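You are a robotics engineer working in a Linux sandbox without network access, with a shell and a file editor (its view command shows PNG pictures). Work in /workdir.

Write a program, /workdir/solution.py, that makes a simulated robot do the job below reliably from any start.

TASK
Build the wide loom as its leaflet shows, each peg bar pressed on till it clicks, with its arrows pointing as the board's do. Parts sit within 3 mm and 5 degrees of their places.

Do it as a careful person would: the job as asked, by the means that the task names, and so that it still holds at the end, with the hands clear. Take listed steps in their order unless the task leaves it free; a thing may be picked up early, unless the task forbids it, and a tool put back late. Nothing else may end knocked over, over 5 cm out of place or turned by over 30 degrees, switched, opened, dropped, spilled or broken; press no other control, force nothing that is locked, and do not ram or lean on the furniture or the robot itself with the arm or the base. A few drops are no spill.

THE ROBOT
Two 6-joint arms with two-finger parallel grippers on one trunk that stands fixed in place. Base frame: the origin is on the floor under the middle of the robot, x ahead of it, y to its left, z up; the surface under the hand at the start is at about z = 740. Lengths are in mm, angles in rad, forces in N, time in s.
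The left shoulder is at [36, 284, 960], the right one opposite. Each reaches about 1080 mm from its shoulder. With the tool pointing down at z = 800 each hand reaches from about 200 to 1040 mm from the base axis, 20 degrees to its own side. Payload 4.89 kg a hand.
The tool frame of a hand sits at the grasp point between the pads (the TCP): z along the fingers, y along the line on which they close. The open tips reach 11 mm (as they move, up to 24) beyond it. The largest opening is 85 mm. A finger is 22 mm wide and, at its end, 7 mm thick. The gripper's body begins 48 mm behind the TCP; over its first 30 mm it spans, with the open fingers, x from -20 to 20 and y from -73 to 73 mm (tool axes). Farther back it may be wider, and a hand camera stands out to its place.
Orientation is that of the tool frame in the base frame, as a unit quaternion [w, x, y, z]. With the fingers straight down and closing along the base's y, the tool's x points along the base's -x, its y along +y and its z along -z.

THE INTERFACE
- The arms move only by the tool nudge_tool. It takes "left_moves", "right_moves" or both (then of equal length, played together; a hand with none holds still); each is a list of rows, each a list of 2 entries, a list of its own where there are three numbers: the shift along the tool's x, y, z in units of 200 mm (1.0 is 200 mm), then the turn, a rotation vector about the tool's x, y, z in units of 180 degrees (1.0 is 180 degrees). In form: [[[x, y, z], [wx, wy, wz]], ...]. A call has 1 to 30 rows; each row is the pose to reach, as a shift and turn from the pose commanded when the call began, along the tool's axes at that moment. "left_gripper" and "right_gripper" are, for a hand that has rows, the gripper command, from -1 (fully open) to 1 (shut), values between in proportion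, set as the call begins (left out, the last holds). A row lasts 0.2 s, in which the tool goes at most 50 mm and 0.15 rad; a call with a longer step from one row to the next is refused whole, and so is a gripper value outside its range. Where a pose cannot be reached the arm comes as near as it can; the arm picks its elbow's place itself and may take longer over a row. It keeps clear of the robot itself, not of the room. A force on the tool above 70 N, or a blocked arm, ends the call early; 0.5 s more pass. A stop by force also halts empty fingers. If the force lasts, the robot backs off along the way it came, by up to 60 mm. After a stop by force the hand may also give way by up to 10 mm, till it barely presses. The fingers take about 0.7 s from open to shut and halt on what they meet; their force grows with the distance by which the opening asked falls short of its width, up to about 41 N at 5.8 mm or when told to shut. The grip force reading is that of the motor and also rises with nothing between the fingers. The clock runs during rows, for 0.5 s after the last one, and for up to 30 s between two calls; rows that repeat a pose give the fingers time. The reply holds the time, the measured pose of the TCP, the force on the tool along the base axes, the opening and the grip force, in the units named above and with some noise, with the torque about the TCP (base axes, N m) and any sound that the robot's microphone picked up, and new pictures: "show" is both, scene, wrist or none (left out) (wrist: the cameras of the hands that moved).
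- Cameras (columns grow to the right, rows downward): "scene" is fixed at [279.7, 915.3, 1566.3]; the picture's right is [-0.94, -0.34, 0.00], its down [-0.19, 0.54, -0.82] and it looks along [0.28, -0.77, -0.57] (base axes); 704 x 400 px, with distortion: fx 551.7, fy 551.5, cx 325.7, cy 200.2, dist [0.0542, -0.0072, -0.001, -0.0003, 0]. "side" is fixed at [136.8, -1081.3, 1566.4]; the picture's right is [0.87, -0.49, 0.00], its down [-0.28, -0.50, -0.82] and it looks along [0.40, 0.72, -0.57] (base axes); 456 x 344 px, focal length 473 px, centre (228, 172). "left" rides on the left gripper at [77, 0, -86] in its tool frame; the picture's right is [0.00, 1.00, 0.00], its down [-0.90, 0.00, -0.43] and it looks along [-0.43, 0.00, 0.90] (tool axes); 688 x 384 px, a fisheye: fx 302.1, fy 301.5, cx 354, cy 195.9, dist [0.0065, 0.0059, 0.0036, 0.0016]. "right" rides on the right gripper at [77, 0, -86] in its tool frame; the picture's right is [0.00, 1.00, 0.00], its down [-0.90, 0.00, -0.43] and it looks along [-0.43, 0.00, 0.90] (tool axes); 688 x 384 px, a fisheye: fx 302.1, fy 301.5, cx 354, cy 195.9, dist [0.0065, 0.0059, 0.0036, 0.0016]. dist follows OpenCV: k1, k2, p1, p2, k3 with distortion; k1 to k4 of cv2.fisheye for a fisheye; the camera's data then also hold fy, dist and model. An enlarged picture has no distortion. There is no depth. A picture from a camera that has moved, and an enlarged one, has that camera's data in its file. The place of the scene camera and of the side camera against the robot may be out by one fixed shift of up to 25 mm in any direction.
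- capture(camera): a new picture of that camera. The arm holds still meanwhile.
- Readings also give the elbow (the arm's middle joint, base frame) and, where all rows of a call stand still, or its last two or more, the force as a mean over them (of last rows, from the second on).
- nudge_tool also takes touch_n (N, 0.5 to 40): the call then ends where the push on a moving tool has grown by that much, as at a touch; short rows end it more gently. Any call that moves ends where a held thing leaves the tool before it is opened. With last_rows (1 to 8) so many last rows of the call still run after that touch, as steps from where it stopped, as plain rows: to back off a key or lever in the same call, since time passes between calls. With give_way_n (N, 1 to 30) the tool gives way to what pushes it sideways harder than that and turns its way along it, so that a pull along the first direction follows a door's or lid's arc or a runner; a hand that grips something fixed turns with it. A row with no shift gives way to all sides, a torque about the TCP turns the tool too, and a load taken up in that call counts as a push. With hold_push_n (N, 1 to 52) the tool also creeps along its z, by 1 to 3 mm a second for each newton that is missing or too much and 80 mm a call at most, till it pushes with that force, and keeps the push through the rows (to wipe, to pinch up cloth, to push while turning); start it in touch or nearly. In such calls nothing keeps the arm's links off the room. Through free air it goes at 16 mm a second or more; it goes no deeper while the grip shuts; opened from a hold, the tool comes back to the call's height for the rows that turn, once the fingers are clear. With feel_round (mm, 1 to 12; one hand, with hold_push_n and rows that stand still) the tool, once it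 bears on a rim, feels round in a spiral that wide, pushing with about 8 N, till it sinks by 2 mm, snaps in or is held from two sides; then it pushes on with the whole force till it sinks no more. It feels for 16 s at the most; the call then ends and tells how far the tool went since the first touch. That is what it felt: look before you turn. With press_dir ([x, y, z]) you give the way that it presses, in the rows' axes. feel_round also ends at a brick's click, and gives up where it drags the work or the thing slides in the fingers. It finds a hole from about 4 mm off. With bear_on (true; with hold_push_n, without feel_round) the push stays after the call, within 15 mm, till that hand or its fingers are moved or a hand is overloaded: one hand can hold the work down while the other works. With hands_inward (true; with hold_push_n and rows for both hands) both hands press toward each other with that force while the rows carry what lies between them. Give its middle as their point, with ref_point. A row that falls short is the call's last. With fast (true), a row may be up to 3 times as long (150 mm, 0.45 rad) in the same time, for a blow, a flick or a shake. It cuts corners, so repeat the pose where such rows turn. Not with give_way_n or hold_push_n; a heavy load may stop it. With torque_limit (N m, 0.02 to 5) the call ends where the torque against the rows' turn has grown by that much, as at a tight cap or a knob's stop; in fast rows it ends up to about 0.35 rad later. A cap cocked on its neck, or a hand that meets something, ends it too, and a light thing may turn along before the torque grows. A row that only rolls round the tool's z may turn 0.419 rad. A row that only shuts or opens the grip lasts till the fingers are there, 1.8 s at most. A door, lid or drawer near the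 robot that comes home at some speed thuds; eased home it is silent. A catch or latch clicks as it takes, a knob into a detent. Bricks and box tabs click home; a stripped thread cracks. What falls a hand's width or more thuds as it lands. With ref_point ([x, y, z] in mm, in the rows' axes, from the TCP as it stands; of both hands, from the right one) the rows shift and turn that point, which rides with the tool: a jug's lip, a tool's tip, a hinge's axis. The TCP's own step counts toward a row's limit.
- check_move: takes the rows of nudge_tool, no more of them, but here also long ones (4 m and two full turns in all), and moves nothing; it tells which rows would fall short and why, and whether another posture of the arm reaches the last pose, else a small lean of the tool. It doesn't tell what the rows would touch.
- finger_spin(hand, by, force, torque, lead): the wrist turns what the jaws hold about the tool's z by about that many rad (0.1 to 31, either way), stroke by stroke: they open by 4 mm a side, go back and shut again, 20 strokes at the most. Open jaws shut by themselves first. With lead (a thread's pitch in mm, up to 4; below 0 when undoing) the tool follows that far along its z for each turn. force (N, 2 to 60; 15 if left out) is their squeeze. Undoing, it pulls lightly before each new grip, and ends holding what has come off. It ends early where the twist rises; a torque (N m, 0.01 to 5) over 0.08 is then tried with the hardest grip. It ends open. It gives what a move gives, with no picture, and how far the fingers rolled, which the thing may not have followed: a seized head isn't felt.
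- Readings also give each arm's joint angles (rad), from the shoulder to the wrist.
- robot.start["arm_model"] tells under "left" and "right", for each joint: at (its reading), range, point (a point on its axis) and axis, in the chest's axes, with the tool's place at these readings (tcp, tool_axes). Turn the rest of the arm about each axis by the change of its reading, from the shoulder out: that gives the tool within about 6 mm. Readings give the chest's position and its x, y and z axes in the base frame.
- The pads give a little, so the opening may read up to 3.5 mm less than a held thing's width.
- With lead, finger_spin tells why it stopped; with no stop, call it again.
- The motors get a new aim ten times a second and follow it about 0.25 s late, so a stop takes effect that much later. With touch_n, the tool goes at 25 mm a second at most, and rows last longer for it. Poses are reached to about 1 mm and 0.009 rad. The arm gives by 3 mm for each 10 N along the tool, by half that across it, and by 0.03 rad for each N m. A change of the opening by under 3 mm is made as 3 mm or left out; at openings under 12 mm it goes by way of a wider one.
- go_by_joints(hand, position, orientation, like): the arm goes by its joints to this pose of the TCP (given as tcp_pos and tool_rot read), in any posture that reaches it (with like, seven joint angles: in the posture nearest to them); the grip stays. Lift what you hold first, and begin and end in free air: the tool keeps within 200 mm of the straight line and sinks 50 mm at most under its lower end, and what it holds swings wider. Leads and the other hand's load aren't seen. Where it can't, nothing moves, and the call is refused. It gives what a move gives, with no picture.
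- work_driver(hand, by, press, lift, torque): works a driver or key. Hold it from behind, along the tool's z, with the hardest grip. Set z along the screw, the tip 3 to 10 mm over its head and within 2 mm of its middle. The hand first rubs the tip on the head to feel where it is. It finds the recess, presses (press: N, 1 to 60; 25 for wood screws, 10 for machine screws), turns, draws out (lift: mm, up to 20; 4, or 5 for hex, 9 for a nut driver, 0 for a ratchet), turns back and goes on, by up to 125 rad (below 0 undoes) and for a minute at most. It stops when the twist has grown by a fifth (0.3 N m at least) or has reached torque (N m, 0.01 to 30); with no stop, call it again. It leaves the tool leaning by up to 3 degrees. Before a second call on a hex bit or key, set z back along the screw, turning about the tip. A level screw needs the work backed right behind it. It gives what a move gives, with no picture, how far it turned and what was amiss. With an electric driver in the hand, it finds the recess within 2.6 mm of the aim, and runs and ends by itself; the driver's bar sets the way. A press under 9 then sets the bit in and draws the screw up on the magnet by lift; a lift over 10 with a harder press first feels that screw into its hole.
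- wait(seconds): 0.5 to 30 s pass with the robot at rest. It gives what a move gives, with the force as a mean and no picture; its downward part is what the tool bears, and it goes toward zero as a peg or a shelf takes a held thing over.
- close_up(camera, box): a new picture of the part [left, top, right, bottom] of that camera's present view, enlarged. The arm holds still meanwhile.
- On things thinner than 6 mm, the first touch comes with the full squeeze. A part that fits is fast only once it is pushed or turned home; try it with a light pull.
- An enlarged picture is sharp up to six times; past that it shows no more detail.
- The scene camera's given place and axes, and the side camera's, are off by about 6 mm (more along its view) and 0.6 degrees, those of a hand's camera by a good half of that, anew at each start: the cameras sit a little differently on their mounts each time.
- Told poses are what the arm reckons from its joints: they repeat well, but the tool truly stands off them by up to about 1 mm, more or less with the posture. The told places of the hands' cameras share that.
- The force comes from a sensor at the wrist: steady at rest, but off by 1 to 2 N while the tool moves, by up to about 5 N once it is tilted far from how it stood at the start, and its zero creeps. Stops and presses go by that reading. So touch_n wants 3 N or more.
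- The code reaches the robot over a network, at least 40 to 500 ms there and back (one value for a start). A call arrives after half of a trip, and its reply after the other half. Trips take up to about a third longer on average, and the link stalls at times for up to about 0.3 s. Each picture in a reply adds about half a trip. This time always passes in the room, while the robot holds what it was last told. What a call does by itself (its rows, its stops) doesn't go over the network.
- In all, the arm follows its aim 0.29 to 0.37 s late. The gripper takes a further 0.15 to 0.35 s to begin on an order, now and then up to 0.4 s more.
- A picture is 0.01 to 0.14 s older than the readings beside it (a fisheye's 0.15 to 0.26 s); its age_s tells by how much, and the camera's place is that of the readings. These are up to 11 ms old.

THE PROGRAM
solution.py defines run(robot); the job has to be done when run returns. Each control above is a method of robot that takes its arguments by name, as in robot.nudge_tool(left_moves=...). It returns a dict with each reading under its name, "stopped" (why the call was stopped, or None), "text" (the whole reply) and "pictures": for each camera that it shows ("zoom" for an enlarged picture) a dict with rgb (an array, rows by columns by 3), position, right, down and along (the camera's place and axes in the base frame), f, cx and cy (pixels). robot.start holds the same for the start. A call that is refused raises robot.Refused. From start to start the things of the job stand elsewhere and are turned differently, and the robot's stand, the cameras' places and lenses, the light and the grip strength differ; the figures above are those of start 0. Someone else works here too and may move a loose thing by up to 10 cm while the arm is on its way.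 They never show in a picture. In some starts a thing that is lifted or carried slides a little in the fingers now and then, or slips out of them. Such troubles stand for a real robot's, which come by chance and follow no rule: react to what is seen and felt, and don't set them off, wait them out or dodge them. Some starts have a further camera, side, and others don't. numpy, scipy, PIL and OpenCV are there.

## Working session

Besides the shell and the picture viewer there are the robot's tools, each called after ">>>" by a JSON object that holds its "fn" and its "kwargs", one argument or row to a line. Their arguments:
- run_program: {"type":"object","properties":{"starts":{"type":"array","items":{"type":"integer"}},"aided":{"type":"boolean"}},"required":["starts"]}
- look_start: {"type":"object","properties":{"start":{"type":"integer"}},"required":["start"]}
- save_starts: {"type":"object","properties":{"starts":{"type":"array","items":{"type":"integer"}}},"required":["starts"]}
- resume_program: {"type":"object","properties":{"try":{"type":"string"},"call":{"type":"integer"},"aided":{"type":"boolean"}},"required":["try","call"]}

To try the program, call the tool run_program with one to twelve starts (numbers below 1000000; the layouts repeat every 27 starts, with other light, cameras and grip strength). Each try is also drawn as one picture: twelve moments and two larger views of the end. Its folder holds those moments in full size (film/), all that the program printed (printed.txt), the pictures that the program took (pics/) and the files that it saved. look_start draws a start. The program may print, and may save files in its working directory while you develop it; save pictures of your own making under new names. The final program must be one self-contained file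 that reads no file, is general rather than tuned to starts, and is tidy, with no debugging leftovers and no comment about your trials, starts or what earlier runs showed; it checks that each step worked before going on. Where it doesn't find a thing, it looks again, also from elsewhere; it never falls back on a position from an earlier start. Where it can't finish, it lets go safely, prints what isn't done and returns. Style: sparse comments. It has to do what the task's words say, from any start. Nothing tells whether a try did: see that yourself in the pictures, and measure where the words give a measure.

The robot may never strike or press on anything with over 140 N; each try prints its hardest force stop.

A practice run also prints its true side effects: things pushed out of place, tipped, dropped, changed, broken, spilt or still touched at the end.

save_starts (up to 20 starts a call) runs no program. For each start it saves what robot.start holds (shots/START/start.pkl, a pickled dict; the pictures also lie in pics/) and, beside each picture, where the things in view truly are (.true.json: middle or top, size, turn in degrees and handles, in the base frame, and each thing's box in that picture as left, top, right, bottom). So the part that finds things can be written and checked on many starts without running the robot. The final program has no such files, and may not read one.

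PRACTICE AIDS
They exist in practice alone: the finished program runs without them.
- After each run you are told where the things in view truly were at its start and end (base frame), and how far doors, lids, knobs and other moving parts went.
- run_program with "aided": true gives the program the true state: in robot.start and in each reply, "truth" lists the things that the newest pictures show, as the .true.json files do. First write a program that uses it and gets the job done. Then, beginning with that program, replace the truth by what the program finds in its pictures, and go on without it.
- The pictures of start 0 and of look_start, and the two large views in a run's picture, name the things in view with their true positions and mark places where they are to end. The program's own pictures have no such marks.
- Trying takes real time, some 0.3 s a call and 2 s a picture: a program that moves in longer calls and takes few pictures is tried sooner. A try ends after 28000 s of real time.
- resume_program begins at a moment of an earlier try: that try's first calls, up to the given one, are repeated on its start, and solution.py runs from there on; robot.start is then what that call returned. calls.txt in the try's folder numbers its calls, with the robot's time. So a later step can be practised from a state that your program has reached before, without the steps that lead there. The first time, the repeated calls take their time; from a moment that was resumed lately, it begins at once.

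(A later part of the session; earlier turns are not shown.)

View /workdir/pics/a.png

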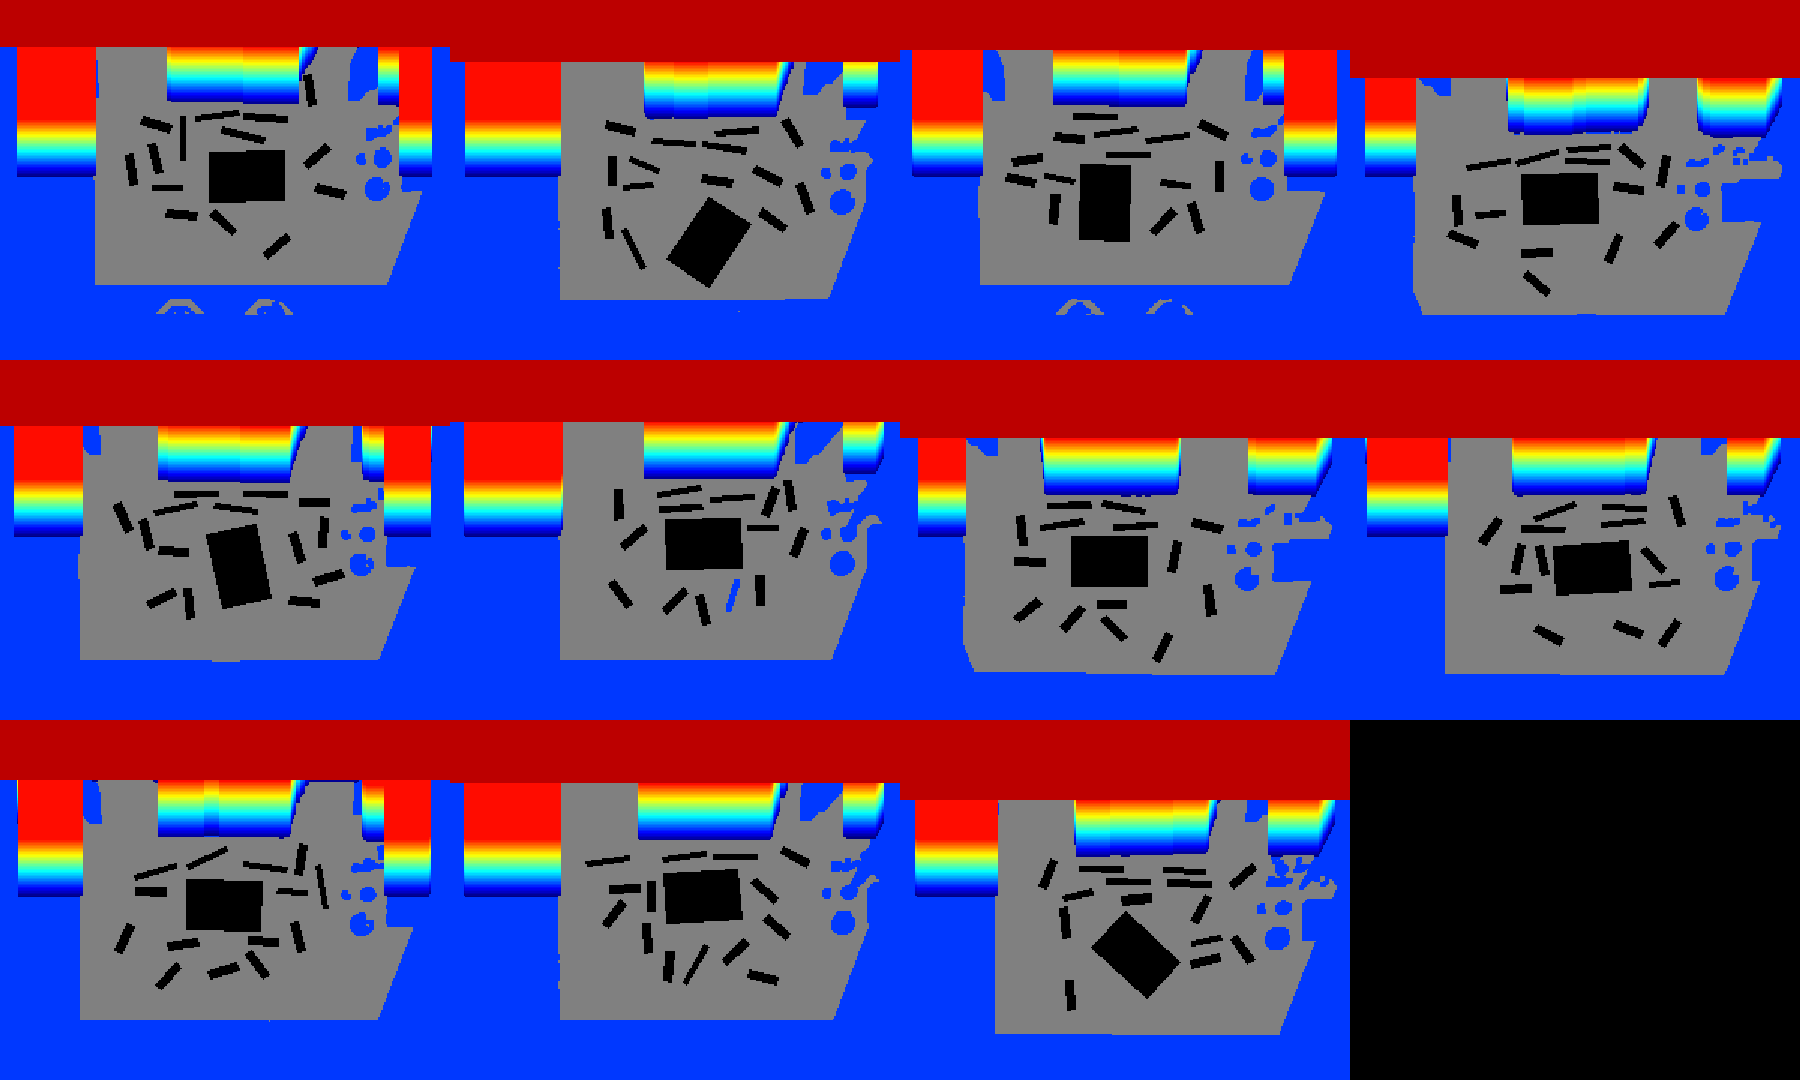

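```bash
cd /workdir; wc -l dev/*.py; cat dev/p1_geom.py
```

```text
   42 dev/e1.py
   40 dev/e2.py
   29 dev/e3.py
   25 dev/e4.py
   28 dev/e5.py
   74 dev/e6.py
   10 dev/e7.py
   43 dev/ex0.py
  186 dev/p1_geom.py
  183 dev/p2_fit.py
  188 dev/p3_arm.py
  176 dev/p4_see.py
  126 dev/p5_plan.py
   25 dev/t_cal.py
   31 dev/t_col.py
   35 dev/t_data.py
    9 dev/t_dbg.py
   18 dev/t_geo.py
   26 dev/t_geo2.py
   26 dev/t_geo3.py
   14 dev/t_mask.py
   25 dev/t_rail.py
   28 dev/t_rail2.py
   62 dev/t_reg.py
   36 dev/t_see.py
   13 dev/t_see2.py
   28 dev/t_sur.py
   17 dev/util.py
 1543 total
"""Builds the wide loom: four stud rails on the board, then the yellow, teal and pink peg bars.

Lengths are in mm. A pose is a 4 x 4 matrix in the base frame. A part's x axis runs along it
(for the board and the bars: the way the arrows point) and its origin is the middle of its underside.
"""
import collections
import functools
import itertools

import cv2
import numpy as np
from scipy import ndimage
from scipy.spatial.transform import Rotation

TABLE_Z = 740.0
SAFE_Z = TABLE_Z + 72  # nothing that lies on the table, the finished loom included, stands this high
BOARD_THICK, RAIL_THICK, BAR_THICK, BAR_HEIGHT = 20.0, 11.5, 9.0, 26.0
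RAIL_PLACES = (-75.0, -25.0, 25.0, 75.0)
BAR_PLACES = {
    'yellow': [(x, 0.0) for x in (-55.0, 45.0)],
    'teal': [(x, y) for y in (-24.0, 24.0) for x in (-45.0, 55.0)],
    'pink': [(x, y) for y in (-48.0, 48.0) for x in (-55.0, 45.0)],
}
KINDS = ('rail', *BAR_PLACES)
PEGS = (-40.0, -20.0, 0.0, 20.0, 40.0)
UP = np.array([0.0, 0.0, 1.0])


# ---------------------------------------------------------------- poses

def frame(rotation=None, origin=(0, 0, 0)):
    pose = np.eye(4)
    if rotation is not None:
        pose[:3, :3] = rotation
    pose[:3, 3] = origin
    return pose


def shift(x=0.0, y=0.0, z=0.0):
    return frame(None, (x, y, z))


def turn(vector):
    return frame(cv2.Rodrigues(np.asarray(vector, float))[0])


def turn_x(degrees):
    return turn((np.radians(degrees), 0, 0))


def turn_y(degrees):
    return turn((0, np.radians(degrees), 0))


def turn_z(degrees):
    return turn((0, 0, np.radians(degrees)))


def rotvec(pose):
    return Rotation.from_matrix(pose[:3, :3]).as_rotvec()


def inverse(pose):
    return frame(pose[:3, :3].T, -pose[:3, :3].T @ pose[:3, 3])


def apply(pose, points):
    return np.asarray(points, float) @ pose[:3, :3].T + pose[:3, 3]


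def heading(pose):
    return np.degrees(np.arctan2(pose[1, 0], pose[0, 0]))


def apart(a, b):
    """Distance (mm) and angle (degrees) between two poses."""
    return np.linalg.norm(a[:3, 3] - b[:3, 3]), np.degrees(np.linalg.norm(rotvec(inverse(a) @ b)))


def unit(vectors):
    return vectors / np.maximum(np.linalg.norm(vectors, axis=-1, keepdims=True), 1e-9)


DOWN = turn_y(180)


# ---------------------------------------------------------------- shapes

def block(low, high):
    return np.array(list(itertools.product(*zip(low, high))), float)


def ring(x, z, radius, count=14, front=np.inf):
    angles = np.arange(count) * 2 * np.pi / count
    return np.column_stack([x + np.minimum(radius * np.cos(angles), front), radius * np.sin(angles), np.full(count, z)])


def arrow(x, y, z, length, width):
    return np.array([[x, y - width / 2, z], [x + length, y, z], [x, y + width / 2, z]])


class Shape:
    """A block with rounded edges, convex knobs and flat marks on its top, and the colour contrasts that show them.

    Blur is how many pixels too far out the block's outline appears; crisp is the weight of any sharp step in brightness."""

    def __init__(self, low, high, rounding, knobs, marks, contrast, mark_contrast, blur=0.0, crisp=0.0):
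        self.body = block(low, high)
        self.core = block(np.add(low, rounding), np.subtract(high, rounding))
        self.rounding, self.knobs, self.marks, self.blur, self.crisp = rounding, knobs, marks, blur, crisp
        self.contrast, self.mark_contrast = np.array(contrast, float), np.array(mark_contrast, float)
        self.solids = [self.body] + knobs
        self.low, self.high = np.vstack(self.solids).min(0), np.vstack(self.solids).max(0)
        self.corners = block(self.low, self.high)
        self.middle = (self.low + self.high) / 2


def bar_shape(contrast):
    pegs = []
    for x in PEGS:
        pegs.append(np.vstack([ring(x, 9, 5.4, front=4.4), ring(x, 11.5, 4.9, front=4.0), ring(x, 14.5, 3.1, front=2.0)]))
        pegs.append(np.vstack([ring(x, z, 3.0, front=1.9) for z in (14, 24.5)]))
        pegs.append(np.vstack([ring(x, z, 4.2, front=3.3) for z in (24.7, 25.8)]))
    marks = [arrow(x + 6.75, 0, BAR_THICK, 7.0, 12.2) for x in PEGS[:-1]]
    return Shape((-49.45, -7.9, 0), (49.45, 7.9, BAR_THICK - 0.1), 0.15, pegs, marks, contrast, np.negative(contrast))


def rail_shape():
    studs = [np.vstack([ring(x, RAIL_THICK, 3), ring(x, RAIL_THICK + 5, 2.5)]) for x in (-48, -24, 0, 24, 48)]
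    holes = [ring(x, RAIL_THICK, 3.55, 20) for x in (-63, 63)]
    return Shape((-72, -8.1, 0), (72, 8.1, RAIL_THICK), 0.4, studs, holes, (-1.1, -0.1, 0.9), DARK, 0.15, 3.0)


def board_shape():
    pins = [np.vstack([ring(x, 20, 3, 8), ring(x, 30, 3, 8)]) + (0, y, 0) for x in RAIL_PLACES for y in (-63, 63)]
    marks = [arrow(108.5, y, BOARD_THICK, 12, 20.4) for y in (-40, 0, 40)]
    return Shape((-125, -85, 0), (125, 80, BOARD_THICK), 2.6, pins, marks, (1, 0, -1), DARK, -0.4)


DARK = (-1 / 3, -1 / 3, -1 / 3)
SHAPES = {'board': board_shape(), 'rail': rail_shape(), 'yellow': bar_shape((0, 1, -1)),
          'teal': bar_shape((-1, 0.5, 0.5)), 'pink': bar_shape((0.5, -1, 0.5))}


class Part:
    def __init__(self, kind, pose, mark=0.0):
        self.kind, self.pose, self.shape = kind, pose, SHAPES[kind]
        self.mark = mark  # how well it was seen

    def moved(self, by):
        return Part(self.kind, by @ self.pose)

    @property
    def middle(self):
        return apply(self.pose, self.shape.middle)

    @property
    def corners(self):
        return apply(self.pose, self.shape.corners)

    @property
    def spine(self):
        return apply(self.pose, self.shape.middle + np.outer(np.linspace(-0.9, 0.9, 13), (self.shape.high[0], 0, 0)))

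    @property
    def solids(self):
        return [apply(self.pose, solid) for solid in self.shape.solids]

    @property
    def roll(self):
        """Its turn about its own length in degrees: 0 when it stands upright."""
        return np.degrees(np.arctan2(self.pose[2, 1], self.pose[2, 2]))

    @property
    def upright(self):
        return self.pose[2, 2] > 0.95


def resting(kind, position, yaw, roll, height=TABLE_Z):
    """A part that lies level at this height, its middle over the position."""
    part = Part(kind, turn_z(yaw) @ turn_x(roll))
    return part.moved(shift(*(position[:2] - part.middle[:2]), height - np.vstack(part.solids)[:, 2].min()))


LEAFLET = [Part('rail', shift(x, 0, BOARD_THICK) @ turn_z(90)) for x in RAIL_PLACES]
LEAFLET += [Part(kind, shift(x, y, BOARD_THICK + RAIL_THICK)) for kind, places in BAR_PLACES.items() for x, y in places]
```

```bash
cd /workdir; cat dev/p2_fit.py dev/p3_arm.py
```

```text
# ---------------------------------------------------------------- fitting shapes to pictures

def camera_pose(picture):
    axes = np.column_stack([picture['right'], picture['down'], picture['along']])
    left, _, right = np.linalg.svd(axes)
    return frame(left @ right, picture['position'])


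class View:
    """An enlarged picture, the corrected pose of its camera and the pixels that the hand hides."""

    def __init__(self, picture, mount, hand_solids=()):
        self.rgb = np.asarray(picture['rgb'], np.float32)
        self.told = camera_pose(picture)
        self.f, self.centre = picture['f'], np.array([picture['cx'], picture['cy']])
        self.hand_solids = hand_solids
        self.set_mount(mount)

    def set_mount(self, mount):
        self.pose = self.told @ mount
        self.eye = self.pose[:3, 3]
        self.hidden = self.mask(self.hand_solids)

    def project(self, points):
        local = (points - self.eye) @ self.pose[:3, :3]
        return local[..., :2] / np.maximum(local[..., 2:], 1.0) * self.f + self.centre

    def mask(self, solids):
        mask = np.zeros(self.rgb.shape[:2], np.uint8)
        for solid in solids:
            if ((solid - self.eye) @ self.pose[:3, 2]).min() > 1.0:
                cv2.fillConvexPoly(mask, cv2.convexHull(np.clip(self.project(solid), -2e4, 2e4).astype(np.int32)), 1)
        return mask

    def sample(self, pixels, image=None, outside=0):
        pixels = np.atleast_3d(pixels[None] if pixels.ndim == 2 else pixels).astype(np.float32)
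        if image is None:
            return cv2.remap(self.rgb, pixels, None, cv2.INTER_LINEAR, borderMode=cv2.BORDER_REPLICATE)
        return cv2.remap(image, pixels, None, cv2.INTER_NEAREST, borderValue=outside)

    def sees(self, points):
        return self.sample(self.project(points), self.hidden, 1).reshape(points.shape[:-1]) == 0


def flatten(points, eye):
    """Where the lines of sight to the points cross a level plane 100 mm under the eye."""
    return (points[:, :2] - eye[:2]) * (100 / np.maximum(eye[2] - points[:, 2:], 1.0))


def contour(solid, eye):
    return solid[cv2.convexHull(flatten(solid, eye).astype(np.float32), returnPoints=False)[:, 0]]


def covered(points, loop, eye, margin):
    corners = flatten(loop, eye)
    sides = unit(np.roll(corners, -1, 0) - corners)
    normals = np.column_stack([sides[:, 1], -sides[:, 0]])
    return (flatten(points, eye) @ normals.T - (corners * normals).sum(1)).max(1) < margin


def walk(loop, spacing):
    """Evenly spaced points round a loop, with their directions."""
    sides = np.roll(loop, -1, 0) - loop
    lengths = np.linalg.norm(sides, axis=1)
    ends = np.cumsum(lengths)
    at = np.arange(spacing / 2, ends[-1], spacing)
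    index = np.searchsorted(ends, at)
    directions = unit(sides[index])
    return loop[index] + directions * (at - ends[index] + lengths[index])[:, None], directions


def outline(shape, pose, eye, screens=(), spacing=1.5, whole=False):
    """The edge points of a shape that the eye sees: place, direction and whether they belong to a mark.

    Pegs, studs and pins only hide edges, unless whole is set. Screens are other solids in the way."""
    loops = [contour(apply(pose, solid), eye) for solid in [shape.core] + shape.knobs]
    others = [contour(solid, eye) for solid in screens]
    edges = [(loop, loops[:i] + loops[i + 1:], False) for i, loop in enumerate(loops if whole else loops[:1])]
    if unit(eye - apply(pose, (0, 0, shape.marks[0][0, 2]))) @ pose[:3, 2] > 0.4:
        edges += [(contour(apply(pose, mark), eye), loops[1:], True) for mark in shape.marks]
    found = []
    for loop, hiding, is_mark in edges:
        points, directions = walk(loop, spacing * (0.6 if is_mark else 1.0))
        keep = np.ones(len(points), bool)
        for other in hiding + others:
            keep &= ~covered(points, other, eye, 0.6 * 100 / (eye[2] - loop[0, 2]))
        found.append(np.column_stack([points, directions, np.full(len(points), is_mark)])[keep])
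    found = np.vstack(found)
    return found[:, :3], found[:, 3:6], found[:, 6] > 0


def find_edges(view, shape, pose, reach, screens=(), whole=False):
    """For each visible edge point: its place, the direction in which moving it moves its image outward, and how
    far out (mm) the edge in the picture lies, NaN where there is none."""
    distance = np.linalg.norm(pose[:3, 3] - view.eye)
    spacing = max(1.2, 3 * distance / view.f, (shape.high[0] - shape.low[0]) / 110)
    points, directions, is_mark = outline(shape, pose, view.eye, screens, spacing, whole)
    outward = unit(np.cross(points - view.eye, directions))
    points = points + outward * ~is_mark[:, None] * (shape.rounding + shape.blur * distance / view.f)
    if len(points):
        keep = view.sees(points + outward * (reach + 0.5)) & view.sees(points - outward * (reach + 0.5))
        points, directions, is_mark, outward = points[keep], directions[keep], is_mark[keep], outward[keep]
    if not len(points):
        return points, outward, np.zeros(0)
    pixels = view.project(points)
    along = unit(view.project(points + 0.1 * directions) - pixels)
    normals = np.column_stack([along[:, 1], -along[:, 0]])
    scale = ((view.project(points + 0.1 * outward) - pixels) * normals).sum(1) / 0.1
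    normals, scale = normals * np.sign(scale)[:, None], np.abs(scale)
    span = int(np.ceil(reach * np.median(scale))) + 1
    steps = np.arange(-span - 4, span + 5)
    grid = pixels[:, None] + steps[:, None] * normals[:, None]
    profile = sum(view.sample(grid + k * along[:, None]) for k in (-1, 0, 1)) / 3
    contrast = np.where(is_mark[:, None], shape.mark_contrast, shape.contrast)
    level = (np.log(profile + 12) * contrast[:, None]).sum(2)
    drop = (level[:, 2:-6] + level[:, 3:-5] - level[:, 5:-3] - level[:, 6:-2]) / 2
    light = np.log(profile.mean(2) + 12)
    drop += shape.crisp * np.abs(light[:, 3:-5] - light[:, 5:-3] - (light[:, 1:-7] - light[:, 7:-1]) / 3)
    best = np.argmax(np.minimum(drop, 0.6 + 0.2 * drop) * (1 - 0.4 * (steps[4:-4] / span) ** 2), 1)
    rows = np.arange(len(points))
    window = profile[rows[:, None], best[:, None] + np.arange(1, 8)]
    change = np.diff((window * (window[:, -2] - window[:, 1])[:, None]).sum(2), axis=1)
    change = np.maximum(change - 0.3 * change.max(1, keepdims=True), 0) + 1e-9
    offset = (best - span + change @ np.arange(-2.5, 3) / change.sum(1)) / scale
    offset[(drop[rows, best] < 0.07) | (best == 0) | (best == 2 * span)] = np.nan
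    return points, outward, offset


def weights(misfit, scale):
    return np.nan_to_num(1 / (1 + (misfit / scale) ** 2) ** 2)


def nudged(pose, step, pivot):
    return frame(None, pivot + step[:3]) @ turn(step[3:]) @ frame(None, -pivot) @ pose


ON_TABLE = (50, 50, 0.05, 0.0002, 0.0002, 1.0)


def fit(view, shape, pose, reaches, freedom=ON_TABLE, screens=(), whole=False):
    """Moves a shape till its edges meet the picture's. Freedom is how far (mm, rad, base axes) it may be off.

    Returns the pose, the share of the visible edge points that agree with it, and their number."""
    moved = np.zeros(6)
    stiffness = np.diag(1 / np.array(freedom, float) ** 2) * 0.5
    for reach in reaches:
        points, outward, offset = find_edges(view, shape, pose, reach, screens, whole)
        if np.isfinite(offset).sum() < 12:
            return pose, 0.0, len(points)
        pivot = apply(pose, shape.middle)
        slopes = np.hstack([outward, np.cross(points - pivot, outward)])
        pixel = np.linalg.norm(pivot - view.eye) / view.f
        step = np.zeros(6)
        for scale in np.maximum(reach * np.array([1.5, 0.8, 0.5, 0.35]), 1.2 * pixel):
            weighted = slopes.T * weights(offset - slopes @ step, scale)
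            step = np.linalg.solve(weighted @ slopes + stiffness, weighted @ np.nan_to_num(offset) - stiffness @ moved)
        pose, moved = nudged(pose, step, pivot), moved + step
    return pose, np.mean(np.abs(offset - slopes @ step) < 0.25 + 0.9 * pixel), len(points)


def calibrate(views, board):
    """The camera's true pose in its told frame, from views of the board that the hand took at several turns."""
    mount = np.eye(4)
    moved = np.zeros(9)
    stiffness = np.diag(1 / np.array([5, 5, 12, 0.01, 0.01, 0.01, 50, 50, 1.0]) ** 2)
    for reach in (6, 4, 2.5, 1.5, 1.0, 1.0):
        slopes, offsets = [], []
        for view in views:
            view.set_mount(mount)
            points, outward, offset = find_edges(view, SHAPES['board'], board, reach)
            by_camera = np.hstack([outward @ view.pose[:3, :3], np.cross(points - view.eye, outward) @ view.pose[:3, :3]])
            slopes.append(np.hstack([-by_camera, outward[:, :2], np.cross(points - board[:3, 3], outward)[:, 2:]]))
            offsets.append(offset)
        slopes, offset, step = np.vstack(slopes), np.concatenate(offsets), np.zeros(9)
        for scale in np.maximum(reach * np.array([1.5, 0.8, 0.5]), 0.8):
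            weighted = slopes.T * weights(offset - slopes @ step, scale)
            step = np.linalg.solve(weighted @ slopes + stiffness, weighted @ np.nan_to_num(offset) - stiffness @ moved)
        moved += step
        mount = mount @ shift(*step[:3]) @ turn(step[3:6])
        board = nudged(board, np.array([step[6], step[7], 0, 0, 0, step[8]]), board[:3, 3])
    return mount, board, np.mean(np.abs(offset - slopes @ step) < 0.8)


# ---------------------------------------------------------------- the arms

class Trouble(Exception):
    """A step went wrong; the job lets go, looks again and carries on."""


def tip_reach(gap):
    """How far the fingertips stand beyond the TCP."""
    return np.sqrt(57.15 ** 2 - (gap / 2 - 5.5) ** 2) - 32.7


def hand_solids(gap):
    """The hand as its own camera sees it, in the tool frame."""
    tip, half = tip_reach(gap), gap / 2
    knuckle = block((-19, half + 2, tip - 50), (19, half + 16, tip - 38))
    finger = [block((-12, half - 1, tip - 40), (12, half + 8.5, tip + 1)),
              block((-9, half, tip - 45), (9, half + 15, tip - 4)),
              np.vstack([knuckle, block((-20, 7, -78), (20, 22, -74))]),
              np.vstack([block((-15, half + 6, tip - 62), (15, half + 24, tip - 42)), block((-15, 35 + gap / 5, -88), (15, 72, -70))])]
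    palm = np.vstack([block((-14, -24, -60), (17, 24, -50)), block((-30, -40, -80), (30, 40, -70))])
    return finger + [solid * (1, -1, 1) for solid in finger] + [palm]


@functools.lru_cache
def hand_balls(gap):
    """Balls (x, y, z, radius) that enclose the hand; those of the finger pads have no radius."""
    tip, half = tip_reach(gap), gap / 2
    side = [(x, half + y, tip - z, 0) for x in (-11, -4, 4, 11) for y in (0, 7) for z in (0, 6, 13, 21, 29, 37)]
    side += [(x, half + 13, tip - z, 0) for x in (-8, 0, 8) for z in (6, 13, 21, 29)]
    side += [(0, y, z, 15) for y, z in np.linspace((half + 12, tip - 46), (50 + gap / 10, -70), 4)] + [(0, 20, -72, 26)]
    middle = [(0, 0, -z, 42) for z in (108, 135, 165, 195)] + [(0, 0, -242, 56), (0, 0, -270, 50)]
    middle += [(-41, 0, -82, 22), (-41, 0, -104, 22), (82, 0, -87, 26), (55, 0, -104, 10)]
    return np.vstack([side, np.array(side) * (1, -1, 1, 1), middle])


def fisheye_pixels(camera, local):
    radius = np.maximum(np.hypot(local[:, 0], local[:, 1]), 1e-6)
    angle = np.arctan2(radius, local[:, 2])
    angle = angle * (1 + sum(k * angle ** (2 * i + 2) for i, k in enumerate(camera['dist'][:4])))
    return local[:, :2] * (angle / radius)[:, None] * (camera['f'], camera['fy']) + (camera['cx'], camera['cy'])


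class Arm:
    WIDE = (-195, -196, 195, 188)

    def __init__(self, robot, name, readings):
        self.robot, self.name, self.readings = robot, name, readings
        model = robot.start['arm_model'][name]
        joints = np.array(model['point']) + robot.start['chest position']
        axis = np.array(model['axis'][1])
        planar = joints - np.outer((joints - joints[0]) @ axis, axis)
        self.base = joints[0]
        self.upper, self.fore = np.linalg.norm(planar[3] - planar[1]), np.linalg.norm(planar[4] - planar[3])
        self.wrist = abs((joints[6] - joints[5]) @ model['axis'][5])
        self.sideways = (joints[5] - joints[0]) @ axis
        self.length = (model['tcp'] + np.array(robot.start['chest position']) - joints[5]) @ model['tool_axes'][2]
        self.side = np.sign(self.base[1])
        self.camera = robot.start['pictures'][name]
        self.told_camera = inverse(self.pose) @ camera_pose(self.camera)
        self.mount = np.eye(4)
        self.white = np.ones(3)
        self.load = None  # the part in the fingers, in the tool frame
        self.load_gap = 0.0
        self.heard = ''

    @property
    def pose(self):
        w, x, y, z = self.readings[self.name + '_tool_rot']
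        return frame(Rotation.from_quat([x, y, z, w]).as_matrix(), self.readings[self.name + '_tcp_pos'])

    @property
    def gap(self):
        return self.readings[self.name + '_finger_gap']

    @property
    def held(self):
        return self.load.moved(self.pose)

    def posture(self, pose):
        """The spare reach (mm), the last joint's angle, the bearing of the arm and balls round its wrist."""
        along = pose[:3, 2]
        centre = pose[:3, 3] - self.length * along
        offset = centre - self.base
        bearing = np.arctan2(offset[1], offset[0]) - np.arcsin(self.sideways / max(np.hypot(*offset[:2]), 150))
        axis = np.array([-np.sin(bearing), np.cos(bearing), 0])
        link = unit(np.array([-along[2] * axis[1], along[2] * axis[0], along[0] * axis[1] - along[1] * axis[0]]))
        joint = centre - self.wrist * link
        fore_end = joint - self.sideways * axis
        stretch = np.linalg.norm(fore_end - self.base)
        spare = min(self.upper + self.fore - 5 - stretch, stretch - 230)
        roll = np.arctan2(-link @ pose[:3, 1], -link @ pose[:3, 0])
        return spare, roll, bearing, np.array([[*joint, 56], [*fore_end, 60]])

    def strain(self, pose):
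        """How awkward it is to work at a pose; infinite where the arm can't get there and lift off again."""
        spare, roll = self.posture(pose)[:2]
        spare = min(spare, self.posture(shift(z=75) @ pose)[0])
        across = -self.side * pose[1, 3]
        if spare < 0 or abs(roll) > 2.9 or across > 280:
            return np.inf
        inward = unit(self.base[:2] - pose[:2, 3]) @ pose[:2, 2]
        return 150 / (spare + 6) + 25 * max(abs(roll) - 2.3, 0) + 0.04 * max(across, 0) + 20 * max(inward, 0)

    def balls(self, pose, opening, load=None):
        """Balls round the hand, the wrist and the load."""
        hand = hand_balls(round(opening))
        balls = [np.column_stack([apply(pose, hand[:, :3]), hand[:, 3]]), self.posture(pose)[3]]
        if load:
            balls.append(np.pad(apply(pose, load.corners), ((0, 0), (0, 1))))
        return np.vstack(balls)

    def raised(self, pose):
        """The pose, lifted as far as needed for the hand and its load to pass over everything on the table."""
        balls = self.balls(pose, self.gap, self.load)
        return shift(z=max(SAFE_Z - (balls[:, 2] - balls[:, 3]).min(), 0)) @ pose

    def unwound(self, pose):
        """Position, lean and twist of a pose; the twist keeps count of the last joint's turn."""
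        axis = np.cross(-UP, pose[:3, 2])
        lean = unit(axis) * np.arccos(np.clip(-pose[2, 2], -1, 1))
        twist = np.radians(heading(turn(-lean) @ pose @ DOWN))
        _, roll, bearing, _ = self.posture(pose)
        return np.array([*pose[:3, 3], *lean[:2], twist + 2 * np.pi * np.round((bearing + roll - twist) / (2 * np.pi))])

    def between(self, start, end, step=35.0):
        a, b = self.unwound(start), self.unwound(end)
        turning = np.linalg.norm(b[3:5] - a[3:5]) + abs(b[5] - a[5])
        count = int(max(1, np.ceil(np.linalg.norm(b[:3] - a[:3]) / step), np.ceil(turning / 0.13)))
        return [shift(*v[:3]) @ turn((v[3], v[4], 0)) @ turn((0, 0, v[5])) @ DOWN for v in np.linspace(a, b, count + 1)[1:]]

    def send(self, poses, **options):
        """One call that goes through the poses. Returns why it was stopped, if it was."""
        steps = [inverse(self.pose) @ pose for pose in poses]
        rows = [[(step[:3, 3] / 200).tolist(), (rotvec(step) / np.pi).tolist()] for step in steps]
        reply = self.robot.nudge_tool(**{self.name + '_moves': rows}, **options)
        self.readings.update(reply)
        self.heard += str(reply.get('heard', ''))
        if self.load and self.gap < self.load_gap - 5:
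            raise Trouble('the part left the fingers')
        return reply['stopped']

    def move(self, *goals, step=40.0):
        poses = [pose for a, b in zip((self.pose, *goals), goals) for pose in self.between(a, b, step)]
        poses += poses[-1:] * 2
        for rows in np.array_split(poses, np.ceil(len(poses) / 22)):
            stopped = self.send(rows)
            if stopped:
                raise Trouble('a move was stopped: ' + stopped)
        distance, angle = apart(self.pose, goals[-1])
        if distance > 6 or angle > 3:
            raise Trouble('a pose was not reached')

    def feel(self, goal, force, step=1.5):
        """Goes straight to the goal or till the hand meets this force. Tells whether it did."""
        poses = self.between(self.pose, goal, max(step, apart(self.pose, goal)[0] / 27))
        stopped = self.send(poses + poses[-1:] * 2, touch_n=force)
        if stopped and 'force' not in stopped:
            raise Trouble('a move was stopped: ' + stopped)
        return bool(stopped)

    def settle(self, goal, points, within):
        """Repeats a move till the given points (tool frame) stand over their places; the arm skips tiny steps."""
        for attempt in range(6):
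            error = np.linalg.norm((apply(self.pose, points) - apply(goal, points))[:, :2], axis=1).max()
            if error < within and apart(self.pose, goal)[0] < 1.5:
                return
            self.move(*[shift(z=2) @ goal] * (attempt > 0), goal, step=10)

    def grip(self, opening):
        self.load = None
        if abs(self.gap - opening) > 1:
            self.send([self.pose], **{self.name + '_gripper': float(np.clip(1 - 2 * opening / 85, -1, 1))})

    def view(self, points=None, border=15):
        """An enlarged picture of these points, or a wide one."""
        height, width = self.camera['rgb'].shape[:2]
        box = np.add(self.WIDE, (self.camera['cx'], self.camera['cy']) * 2)
        if points is not None:
            pixels = fisheye_pixels(self.camera, apply(inverse(self.pose @ self.told_camera @ self.mount), points))
            box = np.concatenate([pixels.min(0) - border, pixels.max(0) + border])
        low = np.clip(box[:2], (60, 0), (width - 140, height - 80))
        high = np.clip(box[2:], low + 60, (width - 60, height))
        picture = self.robot.close_up(camera=self.name, box=[int(v) for v in (*low, *high)])['pictures']['zoom']
        view = View(picture, self.mount, [apply(self.pose, solid) for solid in hand_solids(self.gap)])
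        view.rgb /= self.white
        return view
```

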